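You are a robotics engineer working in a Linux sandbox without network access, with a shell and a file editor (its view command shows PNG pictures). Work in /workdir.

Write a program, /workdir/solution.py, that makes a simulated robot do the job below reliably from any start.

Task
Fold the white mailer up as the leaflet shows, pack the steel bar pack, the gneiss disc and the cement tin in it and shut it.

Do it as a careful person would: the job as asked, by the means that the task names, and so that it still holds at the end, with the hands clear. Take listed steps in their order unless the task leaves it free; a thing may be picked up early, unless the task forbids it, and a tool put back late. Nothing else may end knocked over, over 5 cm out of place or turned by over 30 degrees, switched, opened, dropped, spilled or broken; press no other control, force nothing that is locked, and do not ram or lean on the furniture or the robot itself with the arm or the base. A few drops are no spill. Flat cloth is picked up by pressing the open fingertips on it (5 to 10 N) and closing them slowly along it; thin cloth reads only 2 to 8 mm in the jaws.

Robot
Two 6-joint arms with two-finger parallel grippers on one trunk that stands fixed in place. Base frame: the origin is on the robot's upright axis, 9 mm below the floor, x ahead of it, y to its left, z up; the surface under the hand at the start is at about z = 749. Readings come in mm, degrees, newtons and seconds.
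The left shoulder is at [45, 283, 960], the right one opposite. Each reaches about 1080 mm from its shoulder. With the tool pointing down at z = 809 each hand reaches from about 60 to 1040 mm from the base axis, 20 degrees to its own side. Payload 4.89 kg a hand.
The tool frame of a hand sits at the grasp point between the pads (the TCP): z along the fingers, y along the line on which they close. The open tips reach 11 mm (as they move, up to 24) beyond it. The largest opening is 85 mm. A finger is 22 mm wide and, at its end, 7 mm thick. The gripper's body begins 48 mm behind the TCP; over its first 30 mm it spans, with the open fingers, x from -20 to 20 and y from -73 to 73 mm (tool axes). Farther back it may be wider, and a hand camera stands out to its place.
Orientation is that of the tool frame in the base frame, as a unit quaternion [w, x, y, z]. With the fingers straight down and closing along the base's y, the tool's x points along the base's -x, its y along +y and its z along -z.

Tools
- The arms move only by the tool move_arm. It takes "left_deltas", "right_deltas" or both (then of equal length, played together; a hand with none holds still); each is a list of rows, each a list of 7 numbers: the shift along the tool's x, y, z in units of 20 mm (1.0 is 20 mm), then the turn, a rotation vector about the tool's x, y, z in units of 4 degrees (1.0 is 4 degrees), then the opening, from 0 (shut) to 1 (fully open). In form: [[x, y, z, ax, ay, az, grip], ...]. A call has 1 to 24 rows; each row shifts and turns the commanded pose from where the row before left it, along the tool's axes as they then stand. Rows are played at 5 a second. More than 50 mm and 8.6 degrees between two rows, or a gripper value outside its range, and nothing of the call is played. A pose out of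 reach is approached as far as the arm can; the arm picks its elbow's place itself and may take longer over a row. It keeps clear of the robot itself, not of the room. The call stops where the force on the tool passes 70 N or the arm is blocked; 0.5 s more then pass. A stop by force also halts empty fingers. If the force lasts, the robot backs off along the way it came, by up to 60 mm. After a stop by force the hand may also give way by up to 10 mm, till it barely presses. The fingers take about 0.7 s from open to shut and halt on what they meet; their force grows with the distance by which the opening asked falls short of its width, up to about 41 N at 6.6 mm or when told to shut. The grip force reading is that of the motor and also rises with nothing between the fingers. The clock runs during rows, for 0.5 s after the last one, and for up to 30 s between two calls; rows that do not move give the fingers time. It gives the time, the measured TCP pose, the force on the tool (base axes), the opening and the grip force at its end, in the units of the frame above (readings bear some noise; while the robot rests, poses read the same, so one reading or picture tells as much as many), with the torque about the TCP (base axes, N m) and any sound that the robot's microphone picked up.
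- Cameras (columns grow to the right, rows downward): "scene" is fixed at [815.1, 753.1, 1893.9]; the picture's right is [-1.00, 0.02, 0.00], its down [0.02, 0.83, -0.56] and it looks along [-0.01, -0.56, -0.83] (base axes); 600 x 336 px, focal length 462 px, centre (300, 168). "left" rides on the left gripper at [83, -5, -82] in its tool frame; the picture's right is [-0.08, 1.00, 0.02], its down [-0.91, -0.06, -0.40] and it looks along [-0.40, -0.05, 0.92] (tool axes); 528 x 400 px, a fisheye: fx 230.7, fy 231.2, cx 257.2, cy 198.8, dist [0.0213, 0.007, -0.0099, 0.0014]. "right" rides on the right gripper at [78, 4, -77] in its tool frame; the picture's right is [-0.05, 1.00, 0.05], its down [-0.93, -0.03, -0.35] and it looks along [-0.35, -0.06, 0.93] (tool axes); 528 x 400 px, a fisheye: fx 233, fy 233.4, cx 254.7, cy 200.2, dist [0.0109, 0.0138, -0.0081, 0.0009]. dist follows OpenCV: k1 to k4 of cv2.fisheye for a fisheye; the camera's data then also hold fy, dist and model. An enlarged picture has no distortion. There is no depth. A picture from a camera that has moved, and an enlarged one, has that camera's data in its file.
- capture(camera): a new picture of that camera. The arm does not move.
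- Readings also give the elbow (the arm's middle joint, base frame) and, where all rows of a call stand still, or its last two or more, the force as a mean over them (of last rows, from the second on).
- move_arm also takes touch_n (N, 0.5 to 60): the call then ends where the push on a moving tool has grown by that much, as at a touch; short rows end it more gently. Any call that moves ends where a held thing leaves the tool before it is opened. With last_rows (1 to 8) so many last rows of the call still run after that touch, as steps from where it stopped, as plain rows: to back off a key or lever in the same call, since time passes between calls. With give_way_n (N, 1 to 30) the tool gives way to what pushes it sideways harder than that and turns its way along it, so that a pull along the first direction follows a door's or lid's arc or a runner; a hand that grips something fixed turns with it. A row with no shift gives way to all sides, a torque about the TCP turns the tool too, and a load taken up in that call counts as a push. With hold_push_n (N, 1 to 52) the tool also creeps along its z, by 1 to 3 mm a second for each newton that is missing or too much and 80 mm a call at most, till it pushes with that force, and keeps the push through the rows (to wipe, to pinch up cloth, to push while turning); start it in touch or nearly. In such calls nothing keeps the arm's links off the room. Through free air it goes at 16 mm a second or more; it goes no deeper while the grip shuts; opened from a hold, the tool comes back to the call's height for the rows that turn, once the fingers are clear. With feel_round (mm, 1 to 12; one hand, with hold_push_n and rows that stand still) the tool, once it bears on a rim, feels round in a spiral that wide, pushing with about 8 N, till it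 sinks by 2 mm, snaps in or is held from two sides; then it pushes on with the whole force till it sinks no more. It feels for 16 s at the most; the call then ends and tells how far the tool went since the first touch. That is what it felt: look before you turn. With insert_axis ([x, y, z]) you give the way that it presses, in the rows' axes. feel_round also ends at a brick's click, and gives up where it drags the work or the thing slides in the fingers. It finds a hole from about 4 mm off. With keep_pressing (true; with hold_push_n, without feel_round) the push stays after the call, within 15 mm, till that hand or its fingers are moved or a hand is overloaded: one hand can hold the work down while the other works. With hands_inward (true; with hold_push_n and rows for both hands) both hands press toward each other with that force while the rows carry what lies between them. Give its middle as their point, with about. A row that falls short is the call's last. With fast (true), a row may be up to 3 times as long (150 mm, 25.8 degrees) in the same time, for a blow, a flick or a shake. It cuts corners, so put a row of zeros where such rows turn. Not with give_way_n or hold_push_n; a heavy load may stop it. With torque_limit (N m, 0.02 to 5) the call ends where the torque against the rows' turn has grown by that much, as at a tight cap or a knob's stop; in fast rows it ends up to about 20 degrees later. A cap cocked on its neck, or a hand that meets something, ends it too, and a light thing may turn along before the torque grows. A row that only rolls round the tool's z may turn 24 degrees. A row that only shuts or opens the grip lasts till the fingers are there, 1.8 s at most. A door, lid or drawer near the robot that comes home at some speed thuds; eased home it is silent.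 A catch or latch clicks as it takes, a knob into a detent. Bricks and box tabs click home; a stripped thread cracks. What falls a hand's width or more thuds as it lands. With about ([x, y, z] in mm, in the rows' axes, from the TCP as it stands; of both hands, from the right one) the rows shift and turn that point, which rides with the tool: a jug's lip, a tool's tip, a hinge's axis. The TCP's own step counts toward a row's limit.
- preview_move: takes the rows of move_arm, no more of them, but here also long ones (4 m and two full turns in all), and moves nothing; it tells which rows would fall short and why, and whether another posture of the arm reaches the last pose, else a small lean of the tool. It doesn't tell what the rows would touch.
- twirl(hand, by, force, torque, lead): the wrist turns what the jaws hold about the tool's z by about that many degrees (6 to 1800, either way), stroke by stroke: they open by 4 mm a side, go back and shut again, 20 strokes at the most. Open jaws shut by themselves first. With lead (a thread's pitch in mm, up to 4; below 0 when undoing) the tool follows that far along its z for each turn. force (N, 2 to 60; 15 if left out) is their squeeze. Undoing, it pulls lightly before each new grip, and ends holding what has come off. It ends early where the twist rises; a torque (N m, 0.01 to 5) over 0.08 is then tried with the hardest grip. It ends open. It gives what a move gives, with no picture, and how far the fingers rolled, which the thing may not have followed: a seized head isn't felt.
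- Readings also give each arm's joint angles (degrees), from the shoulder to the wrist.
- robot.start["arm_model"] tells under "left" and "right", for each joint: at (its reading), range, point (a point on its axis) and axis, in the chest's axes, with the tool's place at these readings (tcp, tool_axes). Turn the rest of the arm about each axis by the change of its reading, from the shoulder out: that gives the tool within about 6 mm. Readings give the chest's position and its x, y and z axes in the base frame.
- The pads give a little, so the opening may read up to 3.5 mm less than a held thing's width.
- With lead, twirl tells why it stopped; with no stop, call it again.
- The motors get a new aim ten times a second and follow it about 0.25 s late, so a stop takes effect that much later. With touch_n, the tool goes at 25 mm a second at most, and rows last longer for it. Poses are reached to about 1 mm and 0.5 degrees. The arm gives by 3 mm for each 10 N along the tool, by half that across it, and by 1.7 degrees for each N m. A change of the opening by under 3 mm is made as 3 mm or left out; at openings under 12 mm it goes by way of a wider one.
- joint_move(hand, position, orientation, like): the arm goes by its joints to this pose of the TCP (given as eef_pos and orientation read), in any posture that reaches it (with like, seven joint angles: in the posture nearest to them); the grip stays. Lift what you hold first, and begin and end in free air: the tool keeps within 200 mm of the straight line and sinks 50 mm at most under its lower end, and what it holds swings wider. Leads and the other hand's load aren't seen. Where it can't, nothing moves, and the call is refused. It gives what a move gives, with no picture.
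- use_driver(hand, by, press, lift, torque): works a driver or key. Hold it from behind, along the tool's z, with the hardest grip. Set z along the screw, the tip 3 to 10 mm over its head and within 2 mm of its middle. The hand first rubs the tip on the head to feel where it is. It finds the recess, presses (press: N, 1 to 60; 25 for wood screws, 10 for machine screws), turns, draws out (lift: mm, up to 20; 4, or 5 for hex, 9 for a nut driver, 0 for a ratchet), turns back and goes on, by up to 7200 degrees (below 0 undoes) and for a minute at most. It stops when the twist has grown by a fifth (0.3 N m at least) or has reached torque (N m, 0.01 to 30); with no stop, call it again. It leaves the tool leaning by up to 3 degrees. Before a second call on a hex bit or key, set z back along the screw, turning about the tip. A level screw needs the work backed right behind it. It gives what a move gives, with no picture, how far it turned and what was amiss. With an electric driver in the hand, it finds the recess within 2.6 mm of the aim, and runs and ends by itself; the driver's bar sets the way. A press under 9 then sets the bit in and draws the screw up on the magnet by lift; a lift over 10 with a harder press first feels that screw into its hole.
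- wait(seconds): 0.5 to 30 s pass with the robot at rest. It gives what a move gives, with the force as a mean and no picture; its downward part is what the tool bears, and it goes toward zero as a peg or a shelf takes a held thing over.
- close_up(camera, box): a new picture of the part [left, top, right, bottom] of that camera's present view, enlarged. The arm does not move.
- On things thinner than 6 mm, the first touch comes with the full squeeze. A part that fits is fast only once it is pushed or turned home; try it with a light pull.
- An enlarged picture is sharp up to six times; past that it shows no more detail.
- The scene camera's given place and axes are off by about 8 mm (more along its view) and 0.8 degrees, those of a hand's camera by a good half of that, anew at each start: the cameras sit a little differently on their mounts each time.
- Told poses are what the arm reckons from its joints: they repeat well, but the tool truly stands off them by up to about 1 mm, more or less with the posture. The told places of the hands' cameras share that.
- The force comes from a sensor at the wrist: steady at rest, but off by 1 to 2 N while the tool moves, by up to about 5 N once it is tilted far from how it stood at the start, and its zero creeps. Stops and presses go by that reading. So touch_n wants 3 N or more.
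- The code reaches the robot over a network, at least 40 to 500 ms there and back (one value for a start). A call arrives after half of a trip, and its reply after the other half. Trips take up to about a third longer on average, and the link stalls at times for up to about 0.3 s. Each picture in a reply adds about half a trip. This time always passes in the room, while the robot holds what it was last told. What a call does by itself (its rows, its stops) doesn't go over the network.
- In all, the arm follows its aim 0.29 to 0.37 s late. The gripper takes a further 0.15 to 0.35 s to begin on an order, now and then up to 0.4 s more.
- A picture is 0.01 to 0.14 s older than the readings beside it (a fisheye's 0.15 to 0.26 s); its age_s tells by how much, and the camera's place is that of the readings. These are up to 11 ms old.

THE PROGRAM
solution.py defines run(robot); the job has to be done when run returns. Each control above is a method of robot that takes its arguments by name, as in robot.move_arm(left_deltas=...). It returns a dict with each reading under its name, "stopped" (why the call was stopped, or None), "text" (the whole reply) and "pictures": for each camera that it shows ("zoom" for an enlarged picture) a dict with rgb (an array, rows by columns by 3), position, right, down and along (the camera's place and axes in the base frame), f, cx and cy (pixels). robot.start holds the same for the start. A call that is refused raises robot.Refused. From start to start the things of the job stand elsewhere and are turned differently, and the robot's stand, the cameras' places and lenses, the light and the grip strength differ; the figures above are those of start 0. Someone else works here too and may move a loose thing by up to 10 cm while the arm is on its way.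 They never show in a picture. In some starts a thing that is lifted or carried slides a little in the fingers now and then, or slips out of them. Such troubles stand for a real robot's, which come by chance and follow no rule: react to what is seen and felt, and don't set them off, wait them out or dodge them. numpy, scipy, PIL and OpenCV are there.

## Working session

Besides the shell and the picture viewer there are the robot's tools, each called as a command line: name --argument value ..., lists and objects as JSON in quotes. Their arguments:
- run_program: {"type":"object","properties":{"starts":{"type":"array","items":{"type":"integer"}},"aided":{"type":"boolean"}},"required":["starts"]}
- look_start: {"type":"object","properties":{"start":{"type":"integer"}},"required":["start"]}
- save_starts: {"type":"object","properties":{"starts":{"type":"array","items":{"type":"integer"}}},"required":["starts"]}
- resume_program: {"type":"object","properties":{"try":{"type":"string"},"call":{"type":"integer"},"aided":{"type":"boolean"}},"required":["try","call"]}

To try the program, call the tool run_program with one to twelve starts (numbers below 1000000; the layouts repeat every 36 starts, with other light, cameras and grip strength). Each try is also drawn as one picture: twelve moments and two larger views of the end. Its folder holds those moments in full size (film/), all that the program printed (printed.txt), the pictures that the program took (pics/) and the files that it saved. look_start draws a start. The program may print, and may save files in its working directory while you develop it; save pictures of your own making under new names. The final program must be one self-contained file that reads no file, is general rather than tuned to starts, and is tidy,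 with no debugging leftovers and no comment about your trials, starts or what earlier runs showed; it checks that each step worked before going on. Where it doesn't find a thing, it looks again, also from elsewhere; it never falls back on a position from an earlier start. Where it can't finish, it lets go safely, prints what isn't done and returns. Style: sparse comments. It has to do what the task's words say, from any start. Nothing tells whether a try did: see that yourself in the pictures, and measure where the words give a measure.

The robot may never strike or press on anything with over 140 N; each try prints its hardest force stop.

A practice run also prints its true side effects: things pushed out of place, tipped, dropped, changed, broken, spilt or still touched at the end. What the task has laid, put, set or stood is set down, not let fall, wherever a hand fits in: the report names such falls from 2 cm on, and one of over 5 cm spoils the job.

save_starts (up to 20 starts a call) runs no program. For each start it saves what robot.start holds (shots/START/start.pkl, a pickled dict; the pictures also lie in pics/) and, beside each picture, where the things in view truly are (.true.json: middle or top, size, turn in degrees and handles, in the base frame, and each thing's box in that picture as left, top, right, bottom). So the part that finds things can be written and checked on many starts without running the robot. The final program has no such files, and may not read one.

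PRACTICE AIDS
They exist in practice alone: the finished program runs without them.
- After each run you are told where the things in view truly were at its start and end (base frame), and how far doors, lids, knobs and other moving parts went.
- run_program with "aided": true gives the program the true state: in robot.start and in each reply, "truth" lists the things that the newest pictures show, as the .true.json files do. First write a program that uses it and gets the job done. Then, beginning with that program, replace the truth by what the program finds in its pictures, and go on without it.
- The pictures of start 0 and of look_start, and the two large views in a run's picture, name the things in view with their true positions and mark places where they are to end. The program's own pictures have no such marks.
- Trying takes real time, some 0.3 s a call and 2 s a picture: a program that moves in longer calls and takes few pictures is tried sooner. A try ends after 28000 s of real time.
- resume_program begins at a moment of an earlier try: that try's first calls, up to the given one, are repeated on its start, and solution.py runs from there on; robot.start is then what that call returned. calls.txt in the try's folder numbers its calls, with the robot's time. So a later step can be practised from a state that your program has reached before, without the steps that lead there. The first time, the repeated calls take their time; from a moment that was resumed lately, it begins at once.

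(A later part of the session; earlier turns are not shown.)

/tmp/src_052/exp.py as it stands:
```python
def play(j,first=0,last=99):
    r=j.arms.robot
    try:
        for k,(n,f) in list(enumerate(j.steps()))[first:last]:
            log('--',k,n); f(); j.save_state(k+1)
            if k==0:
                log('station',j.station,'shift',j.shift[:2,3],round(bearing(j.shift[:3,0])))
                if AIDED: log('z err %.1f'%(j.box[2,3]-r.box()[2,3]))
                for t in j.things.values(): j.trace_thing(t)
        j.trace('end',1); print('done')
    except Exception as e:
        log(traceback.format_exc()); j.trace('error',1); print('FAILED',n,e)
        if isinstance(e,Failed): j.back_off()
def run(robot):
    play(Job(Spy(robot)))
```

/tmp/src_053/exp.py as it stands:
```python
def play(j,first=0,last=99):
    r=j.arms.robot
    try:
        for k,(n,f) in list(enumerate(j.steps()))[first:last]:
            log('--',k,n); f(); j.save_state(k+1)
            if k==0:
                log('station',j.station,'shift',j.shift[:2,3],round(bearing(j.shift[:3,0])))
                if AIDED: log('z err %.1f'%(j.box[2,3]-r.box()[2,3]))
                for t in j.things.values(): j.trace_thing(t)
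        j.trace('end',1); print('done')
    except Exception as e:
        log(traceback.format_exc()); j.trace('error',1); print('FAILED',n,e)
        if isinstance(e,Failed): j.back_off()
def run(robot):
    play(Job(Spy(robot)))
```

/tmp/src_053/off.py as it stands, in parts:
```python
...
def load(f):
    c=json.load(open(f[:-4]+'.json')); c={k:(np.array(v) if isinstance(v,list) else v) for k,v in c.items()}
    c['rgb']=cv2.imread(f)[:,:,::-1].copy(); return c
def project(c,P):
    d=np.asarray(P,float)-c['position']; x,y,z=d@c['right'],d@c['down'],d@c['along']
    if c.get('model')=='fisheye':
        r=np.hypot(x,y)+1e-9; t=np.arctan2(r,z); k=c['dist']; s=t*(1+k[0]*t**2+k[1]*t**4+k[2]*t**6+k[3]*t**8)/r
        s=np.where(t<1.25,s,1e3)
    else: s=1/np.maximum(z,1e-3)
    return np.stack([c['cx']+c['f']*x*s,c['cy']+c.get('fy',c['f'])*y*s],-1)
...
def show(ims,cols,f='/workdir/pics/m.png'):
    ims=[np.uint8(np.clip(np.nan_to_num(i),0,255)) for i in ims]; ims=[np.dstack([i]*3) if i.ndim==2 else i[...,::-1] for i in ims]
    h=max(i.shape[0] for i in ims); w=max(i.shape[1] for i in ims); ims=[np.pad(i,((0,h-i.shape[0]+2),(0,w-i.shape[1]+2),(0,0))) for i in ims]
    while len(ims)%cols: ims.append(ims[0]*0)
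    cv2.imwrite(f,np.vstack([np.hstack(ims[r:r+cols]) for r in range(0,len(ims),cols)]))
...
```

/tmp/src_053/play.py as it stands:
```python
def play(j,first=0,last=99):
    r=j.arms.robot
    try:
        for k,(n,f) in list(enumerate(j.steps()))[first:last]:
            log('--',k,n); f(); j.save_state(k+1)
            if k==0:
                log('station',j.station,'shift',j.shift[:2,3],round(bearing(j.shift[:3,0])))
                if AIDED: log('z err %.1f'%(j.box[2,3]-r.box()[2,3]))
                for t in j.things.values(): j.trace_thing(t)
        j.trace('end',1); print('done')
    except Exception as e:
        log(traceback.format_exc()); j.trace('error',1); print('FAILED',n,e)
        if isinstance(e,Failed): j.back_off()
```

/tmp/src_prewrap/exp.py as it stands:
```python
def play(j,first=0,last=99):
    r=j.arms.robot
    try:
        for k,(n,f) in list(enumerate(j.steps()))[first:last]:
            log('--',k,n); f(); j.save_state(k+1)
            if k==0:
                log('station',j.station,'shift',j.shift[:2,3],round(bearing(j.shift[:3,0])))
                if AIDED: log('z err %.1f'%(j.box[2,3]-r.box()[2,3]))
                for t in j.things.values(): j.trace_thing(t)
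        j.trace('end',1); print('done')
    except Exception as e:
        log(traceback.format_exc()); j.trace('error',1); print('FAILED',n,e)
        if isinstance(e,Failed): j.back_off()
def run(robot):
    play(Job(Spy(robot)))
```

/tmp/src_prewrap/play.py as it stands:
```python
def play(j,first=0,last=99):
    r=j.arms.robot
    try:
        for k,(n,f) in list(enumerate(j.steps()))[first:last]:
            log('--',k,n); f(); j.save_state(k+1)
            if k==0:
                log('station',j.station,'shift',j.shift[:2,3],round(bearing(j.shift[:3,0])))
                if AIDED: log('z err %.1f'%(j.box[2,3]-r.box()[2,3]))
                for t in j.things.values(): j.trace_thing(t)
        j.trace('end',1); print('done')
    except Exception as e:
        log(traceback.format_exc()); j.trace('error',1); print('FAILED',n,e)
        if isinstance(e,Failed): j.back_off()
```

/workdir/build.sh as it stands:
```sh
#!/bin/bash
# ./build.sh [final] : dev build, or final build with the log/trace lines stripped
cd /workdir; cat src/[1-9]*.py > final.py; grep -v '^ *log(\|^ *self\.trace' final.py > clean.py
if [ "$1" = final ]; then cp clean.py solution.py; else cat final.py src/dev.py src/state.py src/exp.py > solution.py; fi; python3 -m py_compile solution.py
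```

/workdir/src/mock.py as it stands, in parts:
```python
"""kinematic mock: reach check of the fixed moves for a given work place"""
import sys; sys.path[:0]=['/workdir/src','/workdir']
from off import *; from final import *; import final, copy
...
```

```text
truly, at the start (base frame, mm): white mailer middle [589.0, 433.0, 746.0], turned -104.0 degrees; steel bar pack middle [587.0, -38.0, 753.0], turned -166.0 degrees; white mailer inside top [593.0, 432.0, 747.0], turned -104.0 degrees; gneiss disc middle [490.0, 122.0, 753.0], turned -80.0 degrees; cement tin middle [638.0, 715.0, 753.0], turned 20.0 degrees; white mailer left front ear middle [532.0, 580.0, 746.0], turned to -0.0 degrees (shut 90.0, open 0.0); white mailer right inner wall middle [538.0, 236.0, 746.0], turned to 0.0 degrees (shut 90.0, open 0.0); white mailer right wall top middle [546.0, 269.0, 746.0], turned to 0.0 degrees (shut 90.0, open 0.0); white mailer front wall middle [499.0, 456.0, 746.0], turned to 0.0 degrees (shut 90.0, open 0.0); white mailer left outer wall middle [622.0, 564.0, 746.0], turned to 0.0 degrees (shut 90.0, open 0.0); white mailer left wall top middle [631.0, 598.0, 746.0], turned to 0.0 degrees (shut 90.0, open 0.0); white mailer left inner wall middle [639.0, 631.0, 746.0], turned to 0.0 degrees (shut 90.0, open 0.0); white mailer right outer wall middle [555.0, 303.0, 746.0], turned to 0.0 degrees (shut 90.0, open 0.0); white mailer right front ear middle [468.0, 333.0, 746.0], turned to -0.0 degrees (shut 90.0, open 0.0); white mailer right back ear middle [646.0, 287.0, 746.0], turned to 0.0 degrees (shut 90.0, open 0.0); white mailer left back ear middle [709.0, 534.0, 746.0], turned to 0.0 degrees (shut 90.0, open 0.0)
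truly, at the end (base frame, mm): white mailer right wall top middle [475.0, 19.0, 809.0], turned to 92.9 degrees (shut 90.0, open 0.0); white mailer left wall top middle [515.0, 215.0, 809.0], turned to 80.8 degrees (shut 90.0, open 0.0); white mailer right outer wall middle [474.0, 15.0, 777.0], turned to 89.6 degrees (shut 90.0, open 0.0); white mailer left outer wall middle [516.0, 218.0, 777.0], turned to 89.6 degrees (shut 90.0, open 0.0); white mailer right inner wall middle [475.0, 22.0, 777.0], turned to 86.5 degrees (shut 90.0, open 0.0); white mailer right lid wing middle [477.0, 29.0, 783.0], turned to 95.9 degrees (shut 90.0, open 0.0); white mailer left inner wall middle [514.0, 211.0, 779.0], turned to 98.4 degrees (shut 90.0, open 0.0); white mailer left lid wing middle [513.0, 204.0, 783.0], turned to 95.9 degrees (shut 90.0, open 0.0); white mailer lid middle [495.0, 117.0, 806.0], turned to 91.1 degrees (shut 90.0, open 0.0); white mailer front wall middle [434.0, 129.0, 777.0], turned to 89.2 degrees (shut 90.0, open 0.0)
truly, parts that move: white mailer left front ear turns from 90 (shut) to 0 (open) degrees: -0 at the start, -14.1 to 161.1 on the way, 89.5 at the end; white mailer right inner wall turns from 90 (shut) to 0 (open) degrees: 0 at the start, 0 to 109.9 on the way, 86.5 at the end; white mailer right wall top turns from 90 (shut) to 0 (open) degrees: 0 at the start, 0 to 99.6 on the way, 92.9 at the end; white mailer front wall turns from 90 (shut) to 0 (open) degrees: 0 at the start, -4.2 to 141.6 on the way, 89.2 at the end; white mailer left outer wall turns from 90 (shut) to 0 (open) degrees: 0 at the start, 0 to 90.4 on the way, 89.6 at the end; white mailer left wall top turns from 90 (shut) to 0 (open) degrees: 0 at the start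, 0 to 89.6 on the way, 80.8 at the end; white mailer left inner wall turns from 90 (shut) to 0 (open) degrees: 0 at the start, 0 to 118.9 on the way, 98.4 at the end; white mailer right outer wall turns from 90 (shut) to 0 (open) degrees: 0 at the start, 0 to 90.4 on the way, 89.6 at the end
The mailer is folded, packed and shut.

start 109: the program ran to its end; ended at 811 s after 359 calls; force stops 0; side effects: none; picture: runs/053_start109/film.png
truly, at the start (base frame, mm): white mailer middle [706.0, 129.0, 745.0], turned -124.0 degrees; steel bar pack middle [457.0, -246.0, 752.0], turned -174.0 degrees; white mailer inside top [710.0, 127.0, 746.0], turned -124.0 degrees; gneiss disc middle [957.0, 282.0, 753.0], turned 22.0 degrees; cement tin middle [787.0, -160.0, 753.0], turned 102.0 degrees; white mailer right inner wall middle [591.0, -39.0, 745.0], turned to 0.0 degrees (shut 90.0, open 0.0); white mailer front wall middle [630.0, 182.0, 745.0], turned to 0.0 degrees (shut 90.0, open 0.0); white mailer right wall top middle [610.0, -11.0, 745.0], turned to 0.0 degrees (shut 90.0, open 0.0); white mailer left front ear middle [703.0, 286.0, 745.0], turned to -0.0 degrees (shut 90.0, open 0.0); white mailer right outer wall middle [630.0, 18.0, 745.0], turned to 0.0 degrees (shut 90.0, open 0.0); white mailer right back ear middle [710.0, -28.0, 745.0], turned to 0.0 degrees (shut 90.0, open 0.0); white mailer right front ear middle [559.0, 76.0, 745.0], turned to -0.0 degrees (shut 90.0, open 0.0); white mailer left outer wall middle [783.0, 241.0, 745.0], turned to 0.0 degrees (shut 90.0, open 0.0); white mailer left wall top middle [802.0, 270.0, 745.0], turned to 0.0 degrees (shut 90.0, open 0.0); white mailer left inner wall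 middle [822.0, 298.0, 745.0], turned to 0.0 degrees (shut 90.0, open 0.0); white mailer right lid wing middle [794.0, -71.0, 745.0], turned to 0.0 degrees (shut 90.0, open 0.0)
truly, at the end (base frame, mm): white mailer left wall top middle [744.0, 199.0, 808.0], turned to 86.4 degrees (shut 90.0, open 0.0); white mailer right wall top middle [637.0, 30.0, 808.0], turned to 90.3 degrees (shut 90.0, open 0.0); white mailer left outer wall middle [746.0, 202.0, 777.0], turned to 89.6 degrees (shut 90.0, open 0.0); white mailer right outer wall middle [635.0, 27.0, 777.0], turned to 89.6 degrees (shut 90.0, open 0.0); white mailer left inner wall middle [742.0, 196.0, 777.0], turned to 93.0 degrees (shut 90.0, open 0.0); white mailer left lid wing middle [739.0, 190.0, 782.0], turned to 95.1 degrees (shut 90.0, open 0.0); white mailer right inner wall middle [639.0, 33.0, 777.0], turned to 89.0 degrees (shut 90.0, open 0.0); white mailer right lid wing middle [643.0, 38.0, 782.0], turned to 94.7 degrees (shut 90.0, open 0.0); white mailer lid middle [691.0, 114.0, 806.0], turned to 91.0 degrees (shut 90.0, open 0.0); white mailer front wall middle [638.0, 148.0, 776.0], turned to 89.2 degrees (shut 90.0, open 0.0)
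truly, parts that move: white mailer right inner wall turns from 90 (shut) to 0 (open) degrees: 0 at the start, 0 to 119.6 on the way, 89 at the end; white mailer front wall turns from 90 (shut) to 0 (open) degrees: 0 at the start, -4.5 to 144.4 on the way, 89.2 at the end; white mailer right wall top turns from 90 (shut) to 0 (open) degrees: 0 at the start, 0 to 99.3 on the way, 90.3 at the end; white mailer left front ear turns from 90 (shut) to 0 (open) degrees: -0 at the start, -22.1 to 160.5 on the way, 89.5 at the end; white mailer right outer wall turns from 90 (shut) to 0 (open) degrees: 0 at the start, 0 to 90.4 on the way, 89.6 at the end; white mailer right back ear turns from 90 (shut) to 0 (open) degrees: 0 at the start, -14.4 to 155.5 on the way, 89.6 at the end; white mailer right front ear turns from 90 (shut) to 0 (open) degrees: -0 at the start, -22.1 to 159 on the way, 89.5 at the end; white mailer left outer wall turns from 90 (shut) to 0 (open) degrees: 0 at the start, 0 to 90.5 on the way, 89.6 at the end
The mailer is folded, packed and shut.

start 137: the program ran to its end; ended at 908 s after 394 calls; force stops 0; side effects: none; picture: runs/053_start137/film.png
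truly, at the start (base frame, mm): white mailer middle [484.0, 442.0, 742.0], turned -88.0 degrees; steel bar pack middle [631.0, 138.0, 749.0], turned -9.0 degrees; white mailer inside top [488.0, 442.0, 744.0], turned -88.0 degrees; gneiss disc middle [763.0, 745.0, 750.0], turned -28.0 degrees; cement tin middle [628.0, 262.0, 750.0], turned -35.0 degrees; white mailer left front ear middle [388.0, 566.0, 742.0], turned to -0.0 degrees (shut 90.0, open 0.0); white mailer left wall top middle [478.0, 612.0, 742.0], turned to 0.0 degrees (shut 90.0, open 0.0); white mailer left outer wall middle [479.0, 577.0, 742.0], turned to 0.0 degrees (shut 90.0, open 0.0); white mailer left inner wall middle [476.0, 646.0, 742.0], turned to 0.0 degrees (shut 90.0, open 0.0); white mailer front wall middle [392.0, 439.0, 742.0], turned to 0.0 degrees (shut 90.0, open 0.0); white mailer left back ear middle [571.0, 573.0, 742.0], turned to 0.0 degrees (shut 90.0, open 0.0); white mailer back wall middle [577.0, 446.0, 742.0], turned to -0.0 degrees (shut 90.0, open 0.0); white mailer right inner wall middle [492.0, 238.0, 742.0], turned to 0.0 degrees (shut 90.0, open 0.0); white mailer left lid wing middle [665.0, 565.0, 742.0], turned to 0.0 degrees (shut 90.0, open 0.0); white mailer right front ear middle [398.0, 311.0, 742.0], turned to -0.0 degrees (shut 90.0, open 0.0); white mailer right wall top middle [491.0, 273.0, 742.0], turned to 0.0 degrees (shut 90.0, open 0.0)
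truly, at the end (base frame, mm): white mailer right wall top middle [466.0, 7.0, 806.0], turned to 86.5 degrees (shut 90.0, open 0.0); white mailer left wall top middle [484.0, 207.0, 805.0], turned to 90.9 degrees (shut 90.0, open 0.0); white mailer right outer wall middle [466.0, 4.0, 774.0], turned to 89.6 degrees (shut 90.0, open 0.0); white mailer left outer wall middle [484.0, 210.0, 774.0], turned to 89.6 degrees (shut 90.0, open 0.0); white mailer right inner wall middle [467.0, 11.0, 775.0], turned to 92.8 degrees (shut 90.0, open 0.0); white mailer right lid wing middle [467.0, 17.0, 780.0], turned to 95.4 degrees (shut 90.0, open 0.0); white mailer left inner wall middle [484.0, 203.0, 774.0], turned to 88.4 degrees (shut 90.0, open 0.0); white mailer left lid wing middle [483.0, 196.0, 780.0], turned to 95.0 degrees (shut 90.0, open 0.0); white mailer lid middle [475.0, 107.0, 803.0], turned to 91.0 degrees (shut 90.0, open 0.0); white mailer front wall middle [413.0, 112.0, 774.0], turned to 89.2 degrees (shut 90.0, open 0.0)
truly, parts that move: white mailer left front ear turns from 90 (shut) to 0 (open) degrees: -0 at the start, -21.9 to 158.9 on the way, 89.5 at the end; white mailer left wall top turns from 90 (shut) to 0 (open) degrees: 0 at the start, 0 to 98.7 on the way, 90.9 at the end; white mailer left outer wall turns from 90 (shut) to 0 (open) degrees: 0 at the start, 0 to 90.4 on the way, 89.6 at the end; white mailer left inner wall turns from 90 (shut) to 0 (open) degrees: 0 at the start, 0 to 110.4 on the way, 88.4 at the end; white mailer front wall turns from 90 (shut) to 0 (open) degrees: 0 at the start, -4.1 to 144.3 on the way, 89.2 at the end; white mailer left back ear turns from 90 (shut) to 0 (open) degrees: 0 at the start, -12.3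 to 159.3 on the way, 89.6 at the end; white mailer back wall turns from 90 (shut) to 0 (open) degrees: -0 at the start, -0 to 140.7 on the way, 91.1 at the end; white mailer right inner wall turns from 90 (shut) to 0 (open) degrees: 0 at the start, 0 to 119.6 on the way, 92.8 at the end
The mailer is folded, packed and shut.

start 122: the program ran to its end; ended at 804 s after 393 calls; force stops 0; side effects: none; picture: runs/053_start122/film.png
truly, at the start (base frame, mm): white mailer middle [715.0, -80.0, 740.0], turned -94.0 degrees; steel bar pack middle [912.0, 167.0, 748.0], turned -74.0 degrees; white mailer inside top [719.0, -80.0, 742.0], turned -94.0 degrees; gneiss disc middle [496.0, -153.0, 747.0], turned 33.0 degrees; cement tin middle [526.0, -284.0, 747.0], turned -110.0 degrees; white mailer right inner wall middle [702.0, -284.0, 740.0], turned to 0.0 degrees (shut 90.0, open 0.0); white mailer right wall top middle [704.0, -249.0, 740.0], turned to 0.0 degrees (shut 90.0, open 0.0); white mailer right front ear middle [615.0, -201.0, 740.0], turned to -0.0 degrees (shut 90.0, open 0.0); white mailer right outer wall middle [706.0, -215.0, 740.0], turned to 0.0 degrees (shut 90.0, open 0.0); white mailer left front ear middle [631.0, 53.0, 740.0], turned to -0.0 degrees (shut 90.0, open 0.0); white mailer right back ear middle [798.0, -213.0, 740.0], turned to 0.0 degrees (shut 90.0, open 0.0); white mailer left inner wall middle [727.0, 124.0, 740.0], turned to 0.0 degrees (shut 90.0, open 0.0); white mailer left wall top middle [725.0, 90.0, 740.0], turned to 0.0 degrees (shut 90.0, open 0.0); white mailer left outer wall middle [723.0, 55.0, 740.0], turned to 0.0 degrees (shut 90.0, open 0.0); white mailer front wall middle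 [622.0, -74.0, 740.0], turned to 0.0 degrees (shut 90.0, open 0.0); white mailer right lid wing middle [892.0, -207.0, 740.0], turned to 0.0 degrees (shut 90.0, open 0.0)
truly, at the end (base frame, mm): white mailer right wall top middle [566.0, -181.0, 803.0], turned to 90.9 degrees (shut 90.0, open 0.0); white mailer left wall top middle [688.0, -22.0, 803.0], turned to 86.9 degrees (shut 90.0, open 0.0); white mailer right outer wall middle [564.0, -184.0, 772.0], turned to 89.6 degrees (shut 90.0, open 0.0); white mailer left outer wall middle [690.0, -20.0, 772.0], turned to 89.6 degrees (shut 90.0, open 0.0); white mailer right inner wall middle [568.0, -178.0, 772.0], turned to 88.5 degrees (shut 90.0, open 0.0); white mailer right lid wing middle [572.0, -174.0, 777.0], turned to 94.8 degrees (shut 90.0, open 0.0); white mailer left inner wall middle [686.0, -25.0, 772.0], turned to 92.5 degrees (shut 90.0, open 0.0); white mailer left lid wing middle [682.0, -31.0, 777.0], turned to 96.2 degrees (shut 90.0, open 0.0); white mailer lid middle [627.0, -102.0, 801.0], turned to 91.2 degrees (shut 90.0, open 0.0); white mailer front wall middle [578.0, -64.0, 771.0], turned to 89.3 degrees (shut 90.0, open 0.0)
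truly, parts that move: white mailer right inner wall turns from 90 (shut) to 0 (open) degrees: 0 at the start, 0 to 112.2 on the way, 88.5 at the end; white mailer right wall top turns from 90 (shut) to 0 (open) degrees: 0 at the start, 0 to 99.2 on the way, 90.9 at the end; white mailer right front ear turns from 90 (shut) to 0 (open) degrees: -0 at the start, -23 to 161.2 on the way, 89.5 at the end; white mailer right outer wall turns from 90 (shut) to 0 (open) degrees: 0 at the start, 0 to 90.5 on the way, 89.6 at the end; white mailer left front ear turns from 90 (shut) to 0 (open) degrees: -0 at the start, -23 to 158 on the way, 89.5 at the end; white mailer right back ear turns from 90 (shut) to 0 (open) degrees: 0 at the start, -17 to 154.9 on the way, 89.6 at the end; white mailer left inner wall turns from 90 (shut) to 0 (open) degrees: 0 at the start, 0 to 111.1 on the way, 92.5 at the end; white mailer left wall top turns from 90 (shut) to 0 (open) degrees: 0 at the start, 0 to 99.2 on the way, 86.9 at the end
The mailer is folded, packed and shut.

start 143: the program ran to its end; ended at 973 s after 533 calls; force stops 0; side effects: none; picture: runs/053_start143/film.png
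truly, at the start (base frame, mm): white mailer middle [595.0, 439.0, 734.0], turned -57.0 degrees; steel bar pack middle [611.0, 789.0, 741.0], turned 82.0 degrees; white mailer inside top [598.0, 441.0, 736.0], turned -57.0 degrees; gneiss disc middle [486.0, 79.0, 742.0], turned -135.0 degrees; cement tin middle [560.0, 158.0, 741.0], turned 159.0 degrees; white mailer left outer wall middle [521.0, 552.0, 734.0], turned to 0.0 degrees (shut 90.0, open 0.0); white mailer left wall top middle [502.0, 581.0, 734.0], turned to 0.0 degrees (shut 90.0, open 0.0); white mailer left inner wall middle [483.0, 610.0, 734.0], turned to 0.0 degrees (shut 90.0, open 0.0); white mailer left back ear middle [602.0, 596.0, 734.0], turned to 0.0 degrees (shut 90.0, open 0.0); white mailer left front ear middle [448.0, 496.0, 734.0], turned to -0.0 degrees (shut 90.0, open 0.0); white mailer back wall middle [673.0, 490.0, 734.0], turned to -0.0 degrees (shut 90.0, open 0.0); white mailer left lid wing middle [687.0, 637.0, 734.0], turned to 0.0 degrees (shut 90.0, open 0.0); white mailer front wall middle [517.0, 388.0, 734.0], turned to 0.0 degrees (shut 90.0, open 0.0); white mailer right front ear middle [588.0, 282.0, 734.0], turned to -0.0 degrees (shut 90.0, open 0.0); white mailer lid middle [749.0, 540.0, 734.0], turned to -0.0 degrees (shut 90.0, open 0.0); white mailer right inner wall middle [707.0, 268.0, 734.0], turned to 0.0 degrees (shut 90.0, open 0.0)
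truly, at the end (base frame, mm): white mailer right wall top middle [454.0, 53.0, 798.0], turned to 84.2 degrees (shut 90.0, open 0.0); white mailer left wall top middle [481.0, 252.0, 797.0], turned to 92.2 degrees (shut 90.0, open 0.0); white mailer right outer wall middle [454.0, 50.0, 766.0], turned to 89.6 degrees (shut 90.0, open 0.0); white mailer left outer wall middle [482.0, 255.0, 766.0], turned to 89.6 degrees (shut 90.0, open 0.0); white mailer right inner wall middle [455.0, 57.0, 767.0], turned to 95.1 degrees (shut 90.0, open 0.0); white mailer right lid wing middle [456.0, 63.0, 772.0], turned to 94.1 degrees (shut 90.0, open 0.0); white mailer left inner wall middle [481.0, 248.0, 766.0], turned to 87.2 degrees (shut 90.0, open 0.0); white mailer left lid wing middle [480.0, 242.0, 772.0], turned to 95.6 degrees (shut 90.0, open 0.0); white mailer lid middle [468.0, 153.0, 795.0], turned to 91.0 degrees (shut 90.0, open 0.0); white mailer front wall middle [407.0, 161.0, 766.0], turned to 89.2 degrees (shut 90.0, open 0.0)
truly, parts that move: white mailer left outer wall turns from 90 (shut) to 0 (open) degrees: 0 at the start, 0 to 90.5 on the way, 89.6 at the end; white mailer left wall top turns from 90 (shut) to 0 (open) degrees: 0 at the start, 0 to 95.1 on the way, 92.2 at the end; white mailer left inner wall turns from 90 (shut) to 0 (open) degrees: 0 at the start, 0 to 113.2 on the way, 87.2 at the end; white mailer left back ear turns from 90 (shut) to 0 (open) degrees: 0 at the start, -13.5 to 161 on the way, 89.6 at the end; white mailer left front ear turns from 90 (shut) to 0 (open) degrees: -0 at the start, -22.5 to 160.5 on the way, 89.5 at the end; white mailer back wall turns from 90 (shut) to 0 (open) degrees: -0 at the start,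 -0 to 141.3 on the way, 91.2 at the end; white mailer left lid wing turns from 90 (shut) to 0 (open) degrees: 0 at the start, 0 to 162.7 on the way, 95.6 at the end; white mailer front wall turns from 90 (shut) to 0 (open) degrees: 0 at the start, -4 to 144.5 on the way, 89.2 at the end
The mailer is folded, packed and shut.

start 115: the program ran to its end; ended at 803 s after 412 calls; force stops 0; side effects: none; picture: runs/053_start115/film.png
truly, at the start (base frame, mm): white mailer middle [571.0, 498.0, 749.0], turned -85.0 degrees; steel bar pack middle [608.0, 792.0, 756.0], turned 55.0 degrees; white mailer inside top [575.0, 498.0, 751.0], turned -85.0 degrees; gneiss disc middle [552.0, 134.0, 756.0], turned -168.0 degrees; cement tin middle [445.0, 215.0, 757.0], turned -179.0 degrees; white mailer front wall middle [479.0, 490.0, 749.0], turned to 0.0 degrees (shut 90.0, open 0.0); white mailer left front ear middle [470.0, 617.0, 749.0], turned to -0.0 degrees (shut 90.0, open 0.0); white mailer left outer wall middle [561.0, 632.0, 749.0], turned to 0.0 degrees (shut 90.0, open 0.0); white mailer right front ear middle [490.0, 363.0, 749.0], turned to -0.0 degrees (shut 90.0, open 0.0); white mailer left wall top middle [558.0, 667.0, 749.0], turned to 0.0 degrees (shut 90.0, open 0.0); white mailer left inner wall middle [555.0, 701.0, 749.0], turned to 0.0 degrees (shut 90.0, open 0.0); white mailer right outer wall middle [582.0, 363.0, 749.0], turned to 0.0 degrees (shut 90.0, open 0.0); white mailer back wall middle [664.0, 505.0, 749.0], turned to -0.0 degrees (shut 90.0, open 0.0); white mailer left back ear middle [653.0, 632.0, 749.0], turned to 0.0 degrees (shut 90.0, open 0.0); white mailer right inner wall middle [587.0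, 294.0, 749.0], turned to 0.0 degrees (shut 90.0, open 0.0); white mailer right wall top middle [585.0, 328.0, 749.0], turned to 0.0 degrees (shut 90.0, open 0.0)
truly, at the end (base frame, mm): white mailer left wall top middle [474.0, 234.0, 812.0], turned to 91.0 degrees (shut 90.0, open 0.0); white mailer right wall top middle [462.0, 34.0, 812.0], turned to 88.6 degrees (shut 90.0, open 0.0); white mailer left outer wall middle [474.0, 237.0, 781.0], turned to 89.6 degrees (shut 90.0, open 0.0); white mailer right outer wall middle [462.0, 31.0, 781.0], turned to 89.6 degrees (shut 90.0, open 0.0); white mailer left inner wall middle [474.0, 230.0, 781.0], turned to 88.4 degrees (shut 90.0, open 0.0); white mailer right inner wall middle [462.0, 38.0, 781.0], turned to 90.7 degrees (shut 90.0, open 0.0); white mailer left lid wing middle [474.0, 223.0, 786.0], turned to 96.0 degrees (shut 90.0, open 0.0); white mailer right lid wing middle [463.0, 44.0, 786.0], turned to 95.5 degrees (shut 90.0, open 0.0); white mailer lid middle [468.0, 134.0, 810.0], turned to 91.0 degrees (shut 90.0, open 0.0); white mailer front wall middle [406.0, 138.0, 780.0], turned to 89.2 degrees (shut 90.0, open 0.0)
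truly, parts that move: white mailer front wall turns from 90 (shut) to 0 (open) degrees: 0 at the start, -4.1 to 142.9 on the way, 89.2 at the end; white mailer left front ear turns from 90 (shut) to 0 (open) degrees: -0 at the start, -18.1 to 160.3 on the way, 89.5 at the end; white mailer left outer wall turns from 90 (shut) to 0 (open) degrees: 0 at the start, -0.1 to 90.5 on the way, 89.6 at the end; white mailer right front ear turns from 90 (shut) to 0 (open) degrees: -0 at the start, -18.1 to 159.4 on the way, 89.5 at the end; white mailer left wall top turns from 90 (shut) to 0 (open) degrees: 0 at the start, 0 to 99.3 on the way, 91 at the end; white mailer left inner wall turns from 90 (shut) to 0 (open) degrees: 0 at the start, 0 to 111.4 on the way, 88.4 at the end; white mailer right outer wall turns from 90 (shut) to 0 (open) degrees: 0 at the start, 0 to 90.5 on the way, 89.6 at the end; white mailer back wall turns from 90 (shut) to 0 (open) degrees: -0 at the start, -0 to 143.2 on the way, 91.2 at the end
The mailer is folded, packed and shut.

start 142: the program ran to its end; ended at 807 s after 379 calls; force stops 0; side effects: none; picture: runs/053_start142/film.png
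truly, at the start (base frame, mm): white mailer middle [706.0, 78.0, 734.0], turned -133.0 degrees; steel bar pack middle [501.0, -215.0, 741.0], turned -92.0 degrees; white mailer inside top [709.0, 75.0, 736.0], turned -133.0 degrees; gneiss disc middle [573.0, -170.0, 741.0], turned 126.0 degrees; cement tin middle [1043.0, 327.0, 741.0], turned -164.0 degrees; white mailer right lid wing middle [763.0, -133.0, 734.0], turned to 0.0 degrees (shut 90.0, open 0.0); white mailer right back ear middle [687.0, -78.0, 734.0], turned to 0.0 degrees (shut 90.0, open 0.0); white mailer right inner wall middle [567.0, -72.0, 734.0], turned to 0.0 degrees (shut 90.0, open 0.0); white mailer right wall top middle [590.0, -47.0, 734.0], turned to 0.0 degrees (shut 90.0, open 0.0); white mailer right outer wall middle [614.0, -21.0, 734.0], turned to 0.0 degrees (shut 90.0, open 0.0); white mailer left front ear middle [725.0, 234.0, 734.0], turned to -0.0 degrees (shut 90.0, open 0.0); white mailer lid middle [841.0, -47.0, 734.0], turned to -0.0 degrees (shut 90.0, open 0.0); white mailer back wall middle [774.0, 15.0, 734.0], turned to -0.0 degrees (shut 90.0, open 0.0); white mailer front wall middle [637.0, 141.0, 734.0], turned to 0.0 degrees (shut 90.0, open 0.0); white mailer tuck flap middle [906.0, -107.0, 734.0], turned to -0.0 degrees (shut 90.0, open 0.0); white mailer left outer wall middle [797.0, 177.0, 734.0], turned to 0.0 degrees (shut 90.0, open 0.0)
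truly, at the end (base frame, mm): white mailer right wall top middle [637.0, -14.0, 797.0], turned to 90.9 degrees (shut 90.0, open 0.0); white mailer left wall top middle [743.0, 156.0, 798.0], turned to 82.7 degrees (shut 90.0, open 0.0); white mailer right outer wall middle [636.0, -17.0, 766.0], turned to 89.6 degrees (shut 90.0, open 0.0); white mailer left outer wall middle [745.0, 159.0, 766.0], turned to 89.6 degrees (shut 90.0, open 0.0); white mailer right inner wall middle [639.0, -11.0, 766.0], turned to 88.5 degrees (shut 90.0, open 0.0); white mailer right lid wing middle [643.0, -5.0, 772.0], turned to 94.9 degrees (shut 90.0, open 0.0); white mailer left inner wall middle [741.0, 153.0, 767.0], turned to 96.6 degrees (shut 90.0, open 0.0); white mailer left lid wing middle [738.0, 147.0, 772.0], turned to 94.8 degrees (shut 90.0, open 0.0); white mailer lid middle [691.0, 71.0, 795.0], turned to 91.0 degrees (shut 90.0, open 0.0); white mailer front wall middle [638.0, 104.0, 765.0], turned to 89.2 degrees (shut 90.0, open 0.0)
truly, parts that move: white mailer right lid wing turns from 90 (shut) to 0 (open) degrees: 0 at the start, 0 to 161.8 on the way, 94.9 at the end; white mailer right back ear turns from 90 (shut) to 0 (open) degrees: 0 at the start, -14.1 to 155.8 on the way, 89.6 at the end; white mailer right inner wall turns from 90 (shut) to 0 (open) degrees: 0 at the start, 0 to 112.6 on the way, 88.5 at the end; white mailer right wall top turns from 90 (shut) to 0 (open) degrees: 0 at the start, 0 to 99.5 on the way, 90.9 at the end; white mailer right outer wall turns from 90 (shut) to 0 (open) degrees: 0 at the start, 0 to 90.5 on the way, 89.6 at the end; white mailer left front ear turns from 90 (shut) to 0 (open) degrees: -0 at the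 start, -18.7 to 161.6 on the way, 89.5 at the end; white mailer lid turns from 90 (shut) to 0 (open) degrees: -0 at the start, -4 to 91 on the way, 91 at the end; white mailer back wall turns from 90 (shut) to 0 (open) degrees: -0 at the start, -0 to 141.6 on the way, 91.2 at the end
The mailer is folded, packed and shut.

start 108: the program ran to its end; ended at 1060 s after 444 calls; force stops 0; side effects: none; picture: runs/053_start108/film.png
truly, at the start (base frame, mm): white mailer middle [732.0, 113.0, 751.0], turned -128.0 degrees; steel bar pack middle [1037.0, 122.0, 758.0], turned 152.0 degrees; white mailer inside top [735.0, 111.0, 752.0], turned -128.0 degrees; gneiss disc middle [630.0, -230.0, 759.0], turned 66.0 degrees; cement tin middle [521.0, -98.0, 758.0], turned 52.0 degrees; white mailer front wall middle [659.0, 170.0, 751.0], turned to 0.0 degrees (shut 90.0, open 0.0); white mailer left front ear middle [737.0, 270.0, 751.0], turned to -0.0 degrees (shut 90.0, open 0.0); white mailer right inner wall middle [607.0, -48.0, 751.0], turned to 0.0 degrees (shut 90.0, open 0.0); white mailer right wall top middle [628.0, -21.0, 751.0], turned to 0.0 degrees (shut 90.0, open 0.0); white mailer right front ear middle [582.0, 69.0, 751.0], turned to -0.0 degrees (shut 90.0, open 0.0); white mailer left outer wall middle [815.0, 220.0, 751.0], turned to 0.0 degrees (shut 90.0, open 0.0); white mailer right outer wall middle [649.0, 7.0, 751.0], turned to 0.0 degrees (shut 90.0, open 0.0); white mailer right back ear middle [727.0, -44.0, 751.0], turned to 0.0 degrees (shut 90.0, open 0.0); white mailer left wall top middle [836.0, 248.0, 751.0], turned to 0.0 degrees (shut 90.0, open 0.0); white mailer left inner wall middle [857.0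, 275.0, 751.0], turned to 0.0 degrees (shut 90.0, open 0.0); white mailer right lid wing middle [808.0, -91.0, 751.0], turned to 0.0 degrees (shut 90.0, open 0.0)
truly, at the end (base frame, mm): white mailer left wall top middle [752.0, 149.0, 814.0], turned to 89.5 degrees (shut 90.0, open 0.0); white mailer right wall top middle [632.0, -12.0, 814.0], turned to 85.8 degrees (shut 90.0, open 0.0); white mailer left outer wall middle [754.0, 152.0, 783.0], turned to 89.6 degrees (shut 90.0, open 0.0); white mailer right outer wall middle [630.0, -15.0, 783.0], turned to 89.6 degrees (shut 90.0, open 0.0); white mailer left inner wall middle [749.0, 146.0, 783.0], turned to 89.8 degrees (shut 90.0, open 0.0); white mailer left lid wing middle [746.0, 141.0, 788.0], turned to 95.2 degrees (shut 90.0, open 0.0); white mailer right inner wall middle [634.0, -9.0, 783.0], turned to 93.6 degrees (shut 90.0, open 0.0); white mailer right lid wing middle [638.0, -4.0, 788.0], turned to 94.5 degrees (shut 90.0, open 0.0); white mailer lid middle [692.0, 68.0, 811.0], turned to 91.0 degrees (shut 90.0, open 0.0); white mailer front wall middle [642.0, 105.0, 782.0], turned to 89.2 degrees (shut 90.0, open 0.0)
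truly, parts that move: white mailer front wall turns from 90 (shut) to 0 (open) degrees: 0 at the start, -3.9 to 143 on the way, 89.2 at the end; white mailer left front ear turns from 90 (shut) to 0 (open) degrees: -0 at the start, -18.3 to 162.4 on the way, 89.5 at the end; white mailer right inner wall turns from 90 (shut) to 0 (open) degrees: 0 at the start, 0 to 120.6 on the way, 93.6 at the end; white mailer right wall top turns from 90 (shut) to 0 (open) degrees: 0 at the start, 0 to 99.1 on the way, 85.8 at the end; white mailer right front ear turns from 90 (shut) to 0 (open) degrees: -0 at the start, -18.3 to 162.9 on the way, 89.5 at the end; white mailer left outer wall turns from 90 (shut) to 0 (open) degrees: 0 at the start, 0 to 90.5 on the way, 89.6 at the end; white mailer right outer wall turns from 90 (shut) to 0 (open) degrees: 0 at the start, 0 to 90.4 on the way, 89.6 at the end; white mailer right back ear turns from 90 (shut) to 0 (open) degrees: 0 at the start, -18.2 to 153.5 on the way, 89.6 at the end
The mailer is folded, packed and shut.

start 114: the program ran to its end; ended at 794 s after 370 calls; force stops 0; side effects: none; picture: runs/053_start114/film.png
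truly, at the start (base frame, mm): white mailer middle [677.0, 33.0, 746.0], turned -148.0 degrees; steel bar pack middle [1001.0, 303.0, 753.0], turned -118.0 degrees; white mailer inside top [679.0, 30.0, 748.0], turned -148.0 degrees; gneiss disc middle [416.0, -178.0, 754.0], turned -69.0 degrees; cement tin middle [589.0, -313.0, 753.0], turned 170.0 degrees; white mailer right lid wing middle [678.0, -185.0, 746.0], turned to 0.0 degrees (shut 90.0, open 0.0); white mailer right back ear middle [618.0, -112.0, 746.0], turned to 0.0 degrees (shut 90.0, open 0.0); white mailer front wall middle [628.0, 112.0, 746.0], turned to 0.0 degrees (shut 90.0, open 0.0); white mailer left front ear middle [737.0, 179.0, 746.0], turned to -0.0 degrees (shut 90.0, open 0.0); white mailer tuck flap middle [822.0, -197.0, 746.0], turned to -0.0 degrees (shut 90.0, open 0.0); white mailer lid middle [775.0, -123.0, 746.0], turned to -0.0 degrees (shut 90.0, open 0.0); white mailer right inner wall middle [504.0, -75.0, 746.0], turned to 0.0 degrees (shut 90.0, open 0.0); white mailer right front ear middle [521.0, 43.0, 746.0], turned to -0.0 degrees (shut 90.0, open 0.0); white mailer right wall top middle [534.0, -57.0, 746.0], turned to 0.0 degrees (shut 90.0, open 0.0); white mailer right outer wall middle [563.0, -38.0, 746.0], turned to 0.0 degrees (shut 90.0, open 0.0); white mailer left outer wall middle [792.0, 105.0, 746.0], turned to 0.0 degrees (shut 90.0, open 0.0)
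truly, at the end (base frame, mm): white mailer right wall top middle [604.0, -43.0, 810.0], turned to 85.3 degrees (shut 90.0, open 0.0); white mailer left wall top middle [707.0, 128.0, 809.0], turned to 88.0 degrees (shut 90.0, open 0.0); white mailer right outer wall middle [602.0, -46.0, 778.0], turned to 89.6 degrees (shut 90.0, open 0.0); white mailer left outer wall middle [709.0, 131.0, 778.0], turned to 89.6 degrees (shut 90.0, open 0.0); white mailer right inner wall middle [606.0, -40.0, 779.0], turned to 94.0 degrees (shut 90.0, open 0.0); white mailer right lid wing middle [609.0, -34.0, 784.0], turned to 95.1 degrees (shut 90.0, open 0.0); white mailer left inner wall middle [705.0, 125.0, 778.0], turned to 91.4 degrees (shut 90.0, open 0.0); white mailer left lid wing middle [702.0, 120.0, 784.0], turned to 94.8 degrees (shut 90.0, open 0.0); white mailer lid middle [656.0, 43.0, 807.0], turned to 91.0 degrees (shut 90.0, open 0.0); white mailer front wall middle [603.0, 75.0, 777.0], turned to 89.2 degrees (shut 90.0, open 0.0)
truly, parts that move: white mailer right lid wing turns from 90 (shut) to 0 (open) degrees: 0 at the start, 0 to 161.5 on the way, 95.1 at the end; white mailer right back ear turns from 90 (shut) to 0 (open) degrees: 0 at the start, -14.3 to 157.7 on the way, 89.6 at the end; white mailer front wall turns from 90 (shut) to 0 (open) degrees: 0 at the start, -4.7 to 143.8 on the way, 89.2 at the end; white mailer left front ear turns from 90 (shut) to 0 (open) degrees: -0 at the start, -20.4 to 159.9 on the way, 89.5 at the end; white mailer tuck flap turns from 90 (shut) to 0 (open) degrees: -0 at the start, -0.3 to 109.6 on the way, 88.6 at the end; white mailer lid turns from 90 (shut) to 0 (open) degrees: -0 at the start, -4.3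 to 91 on the way, 91 at the end; white mailer right inner wall turns from 90 (shut) to 0 (open) degrees: 0 at the start, 0 to 120.1 on the way, 94 at the end; white mailer right front ear turns from 90 (shut) to 0 (open) degrees: -0 at the start, -20.4 to 159.9 on the way, 89.5 at the end
The mailer is folded, packed and shut.
```

```bash
cd /workdir; cp solution.py good_053.py; ls runs/053_start143; ls runs/053_start143/pics | grep -c png; head -c 600 runs/053_start143/calls.txt; echo; awk '{printf "%s ", $2=="move_arm"||$3=="move_arm"?"m":substr($0,1,0)}' runs/053_start143/calls.txt | head -c 100; tail -3 runs/053_start143/calls.txt | cut -c1-200
```

```text
calls.txt
film
film.png
pics
printed.txt
solution.py
113
1 5.1 s move_arm
2 6.2 s wait
3 6.2 s capture
4 6.3 s capture
5 10.8 s move_arm
6 11.9 s wait
7 11.9 s capture
8 12.0 s capture
9 15.2 s move_arm
10 16.2 s wait
11 16.3 s capture
12 16.4 s capture
13 23.3 s move_arm
14 26.9 s move_arm
15 29.1 s move_arm
16 35.1 s move_arm
17 36.1 s wait
18 36.2 s capture
19 38.5 s move_arm
20 40.3 s move_arm
21 42.4 s move_arm
22 43.5 s move_arm
23 45.9 s move_arm
24 47.2 s move_arm
25 49.1 s move_arm
26 50.8 s move_arm
27 52.1 s move_arm
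28 56.6 s move_arm
29 57.7 s wait
30 57.7 s capture
31 60.0 s move_arm
32 61.8 s move_arm
33 63.9 s move_arm
34 65.0 s move
                                                                                                    531 973.0 s wait
532 973.1 s capture
533 973.2 s capture
```

View /workdir/runs/053_start143/film.png

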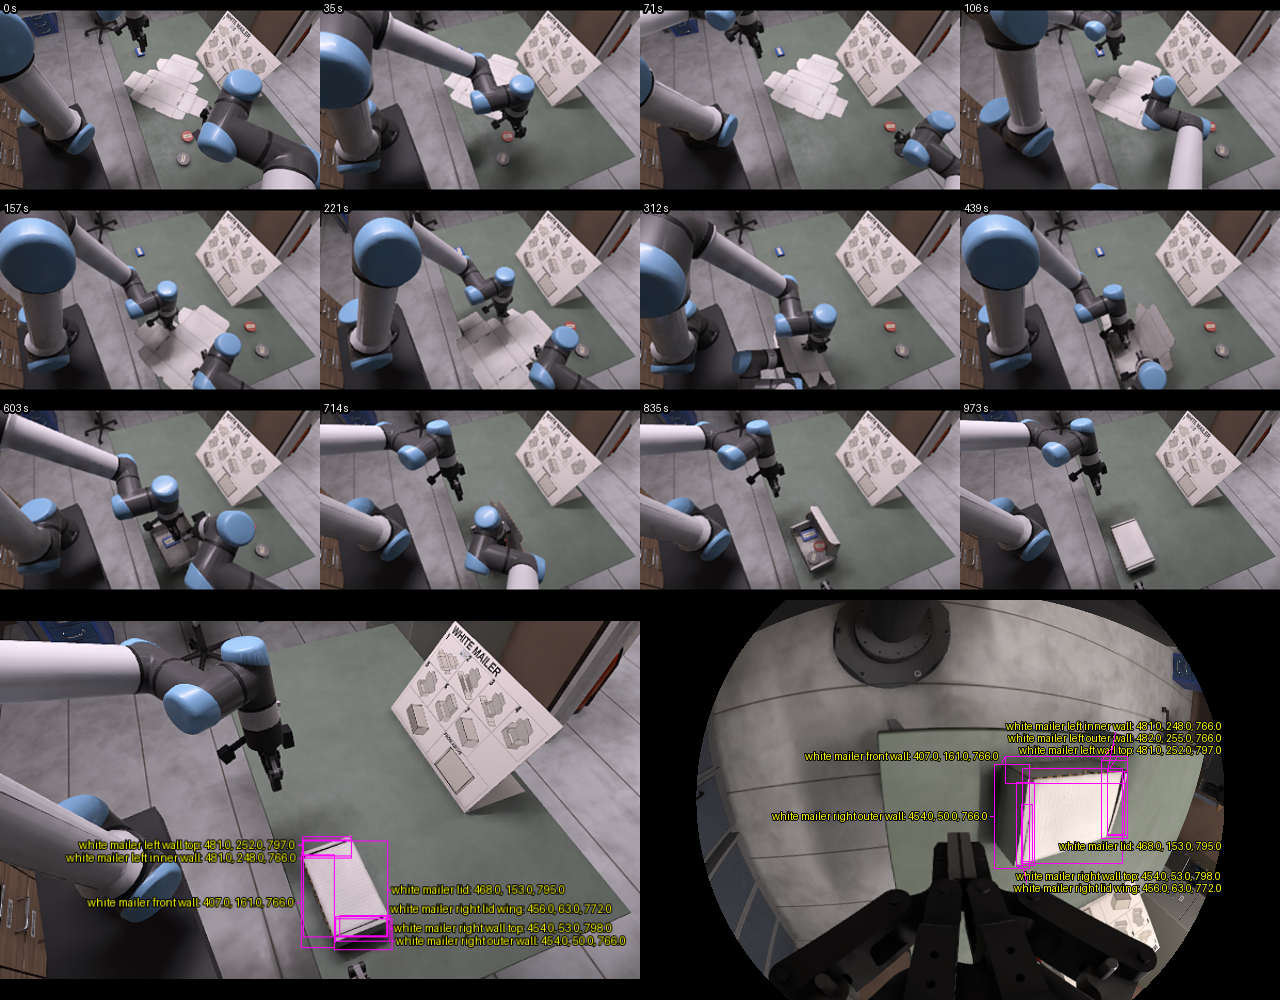

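```bash
cd /workdir && cat > inside.py <<'E'
"""python3 inside.py RUN : montage of the last look into the tray (left camera) and of the end, for each start"""
import sys,glob,os; sys.path[:0]=['/workdir/src']
from off import *
ims=[]
for d in sorted(glob.glob(f'/workdir/runs/{sys.argv[1]}_start*')):
    P=sorted(glob.glob(d+'/pics/*.png')); P=[p for p in P if 'left' in p or 'right' in p]
    solo=[p for a,p in zip(P,P[1:]) if 'left' in p and not('right' in a and int(os.path.basename(p)[:3])-int(os.path.basename(a)[:3])==1 and np.linalg.norm(load(a)['position']-load(p)['position'])>440 and abs(load(a)['position'][2]-load(p)['position'][2])<25)]
    a=load(solo[-1])['rgb'][95:305,130:370]; b=load(P[-1])['rgb'][95:305,70:250]
    im=np.hstack([a,b]); cv2.putText(im,d.split('start')[1],(2,14),0,.5,(255,255,0),1); ims.append(im)
show(ims,3)
E
python3 inside.py 053; for s in 143 108; do awk '{printf "%s", substr($4,1,1); if (NR%50==0) printf "[%d:%d]",NR,$2}' runs/053_start$s/calls.txt; echo; done
```

```text
mwccmwccmwccmmmmwcmmmmmmmmmmwcmmmmmmmmmmwccmmmmmwc[50:89]cmwccmmmmmwccmwccmmmmmmmmwccmwccmmmmmwccmwccmmmmmw[100:160]ccmwccmmmmmwccmwccmmmmmwccmwccmmmmmwccmwccmmmmmwcc[150:215]mwccmmmmmwccmwccmwccmwccmmmmmwccmwccmwccmwccmmmmmw[200:278]ccmwccmwccmmmmmmmwmmmmwccmmmmwmmmmwccmmmmwmmmwmmmm[250:404]wccmmmmwmmmwmmmmwccmmmmmmmmmmmmmmmmmmmmmmmmmmwccmm[300:512]mmmmmmmmmmmmmmmmmmmmmmmmmwccmmmmmmmwcmmmmmmmmmmmwc[350:598]mmmmmmmmmmwcmwccmwcmmmmmmwcmwcmmmmmmmmmmmwcmmmmmmm[400:683]mmmwcmwccmwcmmmmmmmmmmmwcmwccmmmmmwmmmmwccmmmmmwmm[450:791]mmwccmmmmmmwmmmmmmwccmmmmmmmmmmwccmmmmmmmmmmwccmmm[500:907]mmmwmmmmwccmmmmmmmmmmmmmwmmmmmwcc
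mwccmwccmwccmmmmwcmmmmmmmmmmwcmmmmmmmmmmwccmmmmmwc[50:107]cmwcmmmmmmmmmmmwccmwccmwccmmmmmwccmwccmwccmmmmmmmw[100:224]mmmmwccmmmmwmmmmwccmmmmwmmmwmmmmwccmmmmwmmmwmmmmwc[150:376]cmmmmmmmmmmmmmmmmmmmmmmmmmmmmmmmmmmmmmmmmmmmmmmmwc[200:480]cmmmmmmmmmmmmmmmmmmmmmmmmmmmwccmmmmmmmmmmmmmmmmmmm[250:597]mmmmmmmmwccmmmmmmmwcmmmmmmmmmmmwcmmmmmmmmmmwcmwccm[300:704]wcmmmmmmmmmwccmwcmmmmmmmmmmmwcmmmmmmmmmmwcmwccmwcm[350:806]mmmmmmmmmmwcmwccmmmmmwmmmmwccmmmmmwmmmmwccmmmmmmwm[400:947]mmmmmwccmmmmmmwmmmmwccmmmmmmmmmmmmmwmmmmmwcc
```

View /workdir/pics/m.png

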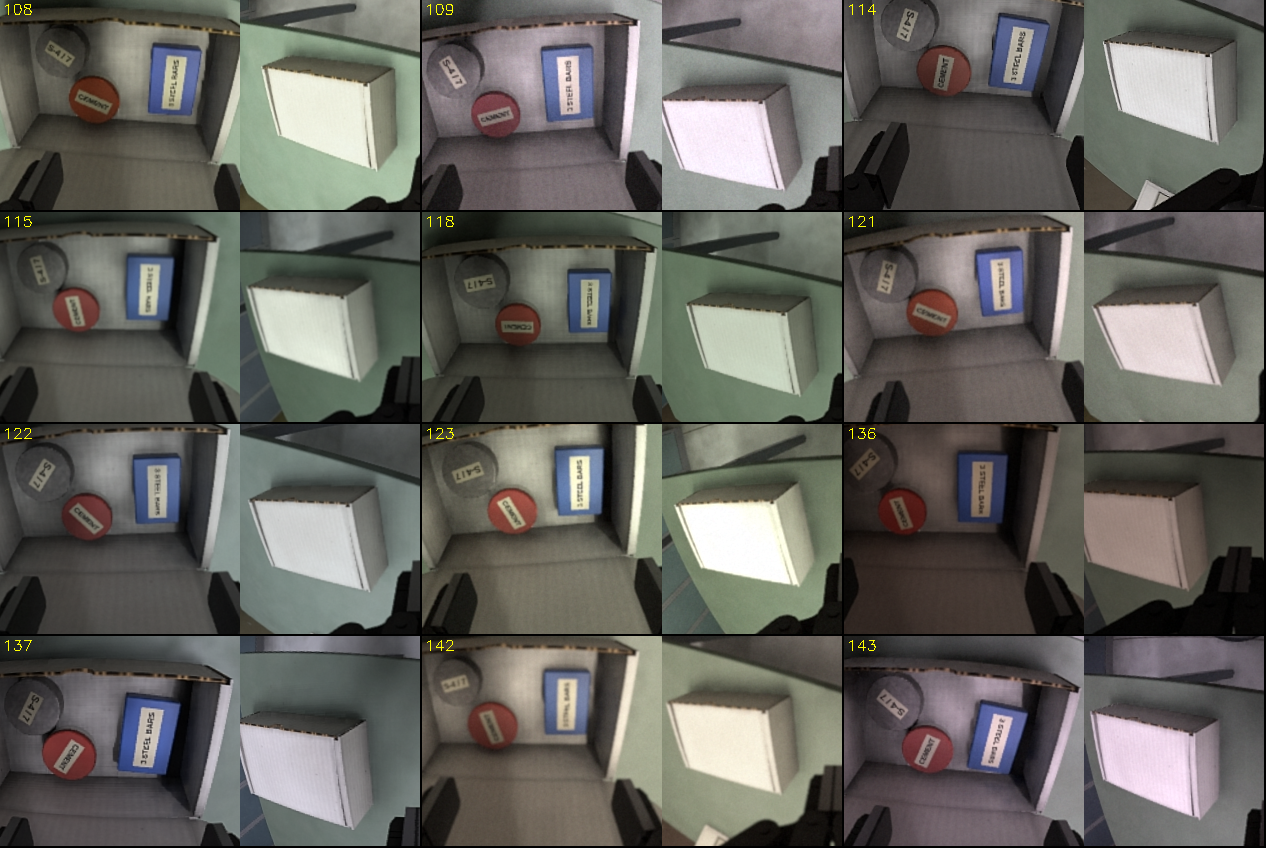

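```bash
cd /workdir && (cat src/play.py; echo 'def run(robot): play(Job(Spy(robot)),0,11)') > src/exp.py && ./build.sh
```

```text
(no output)
```

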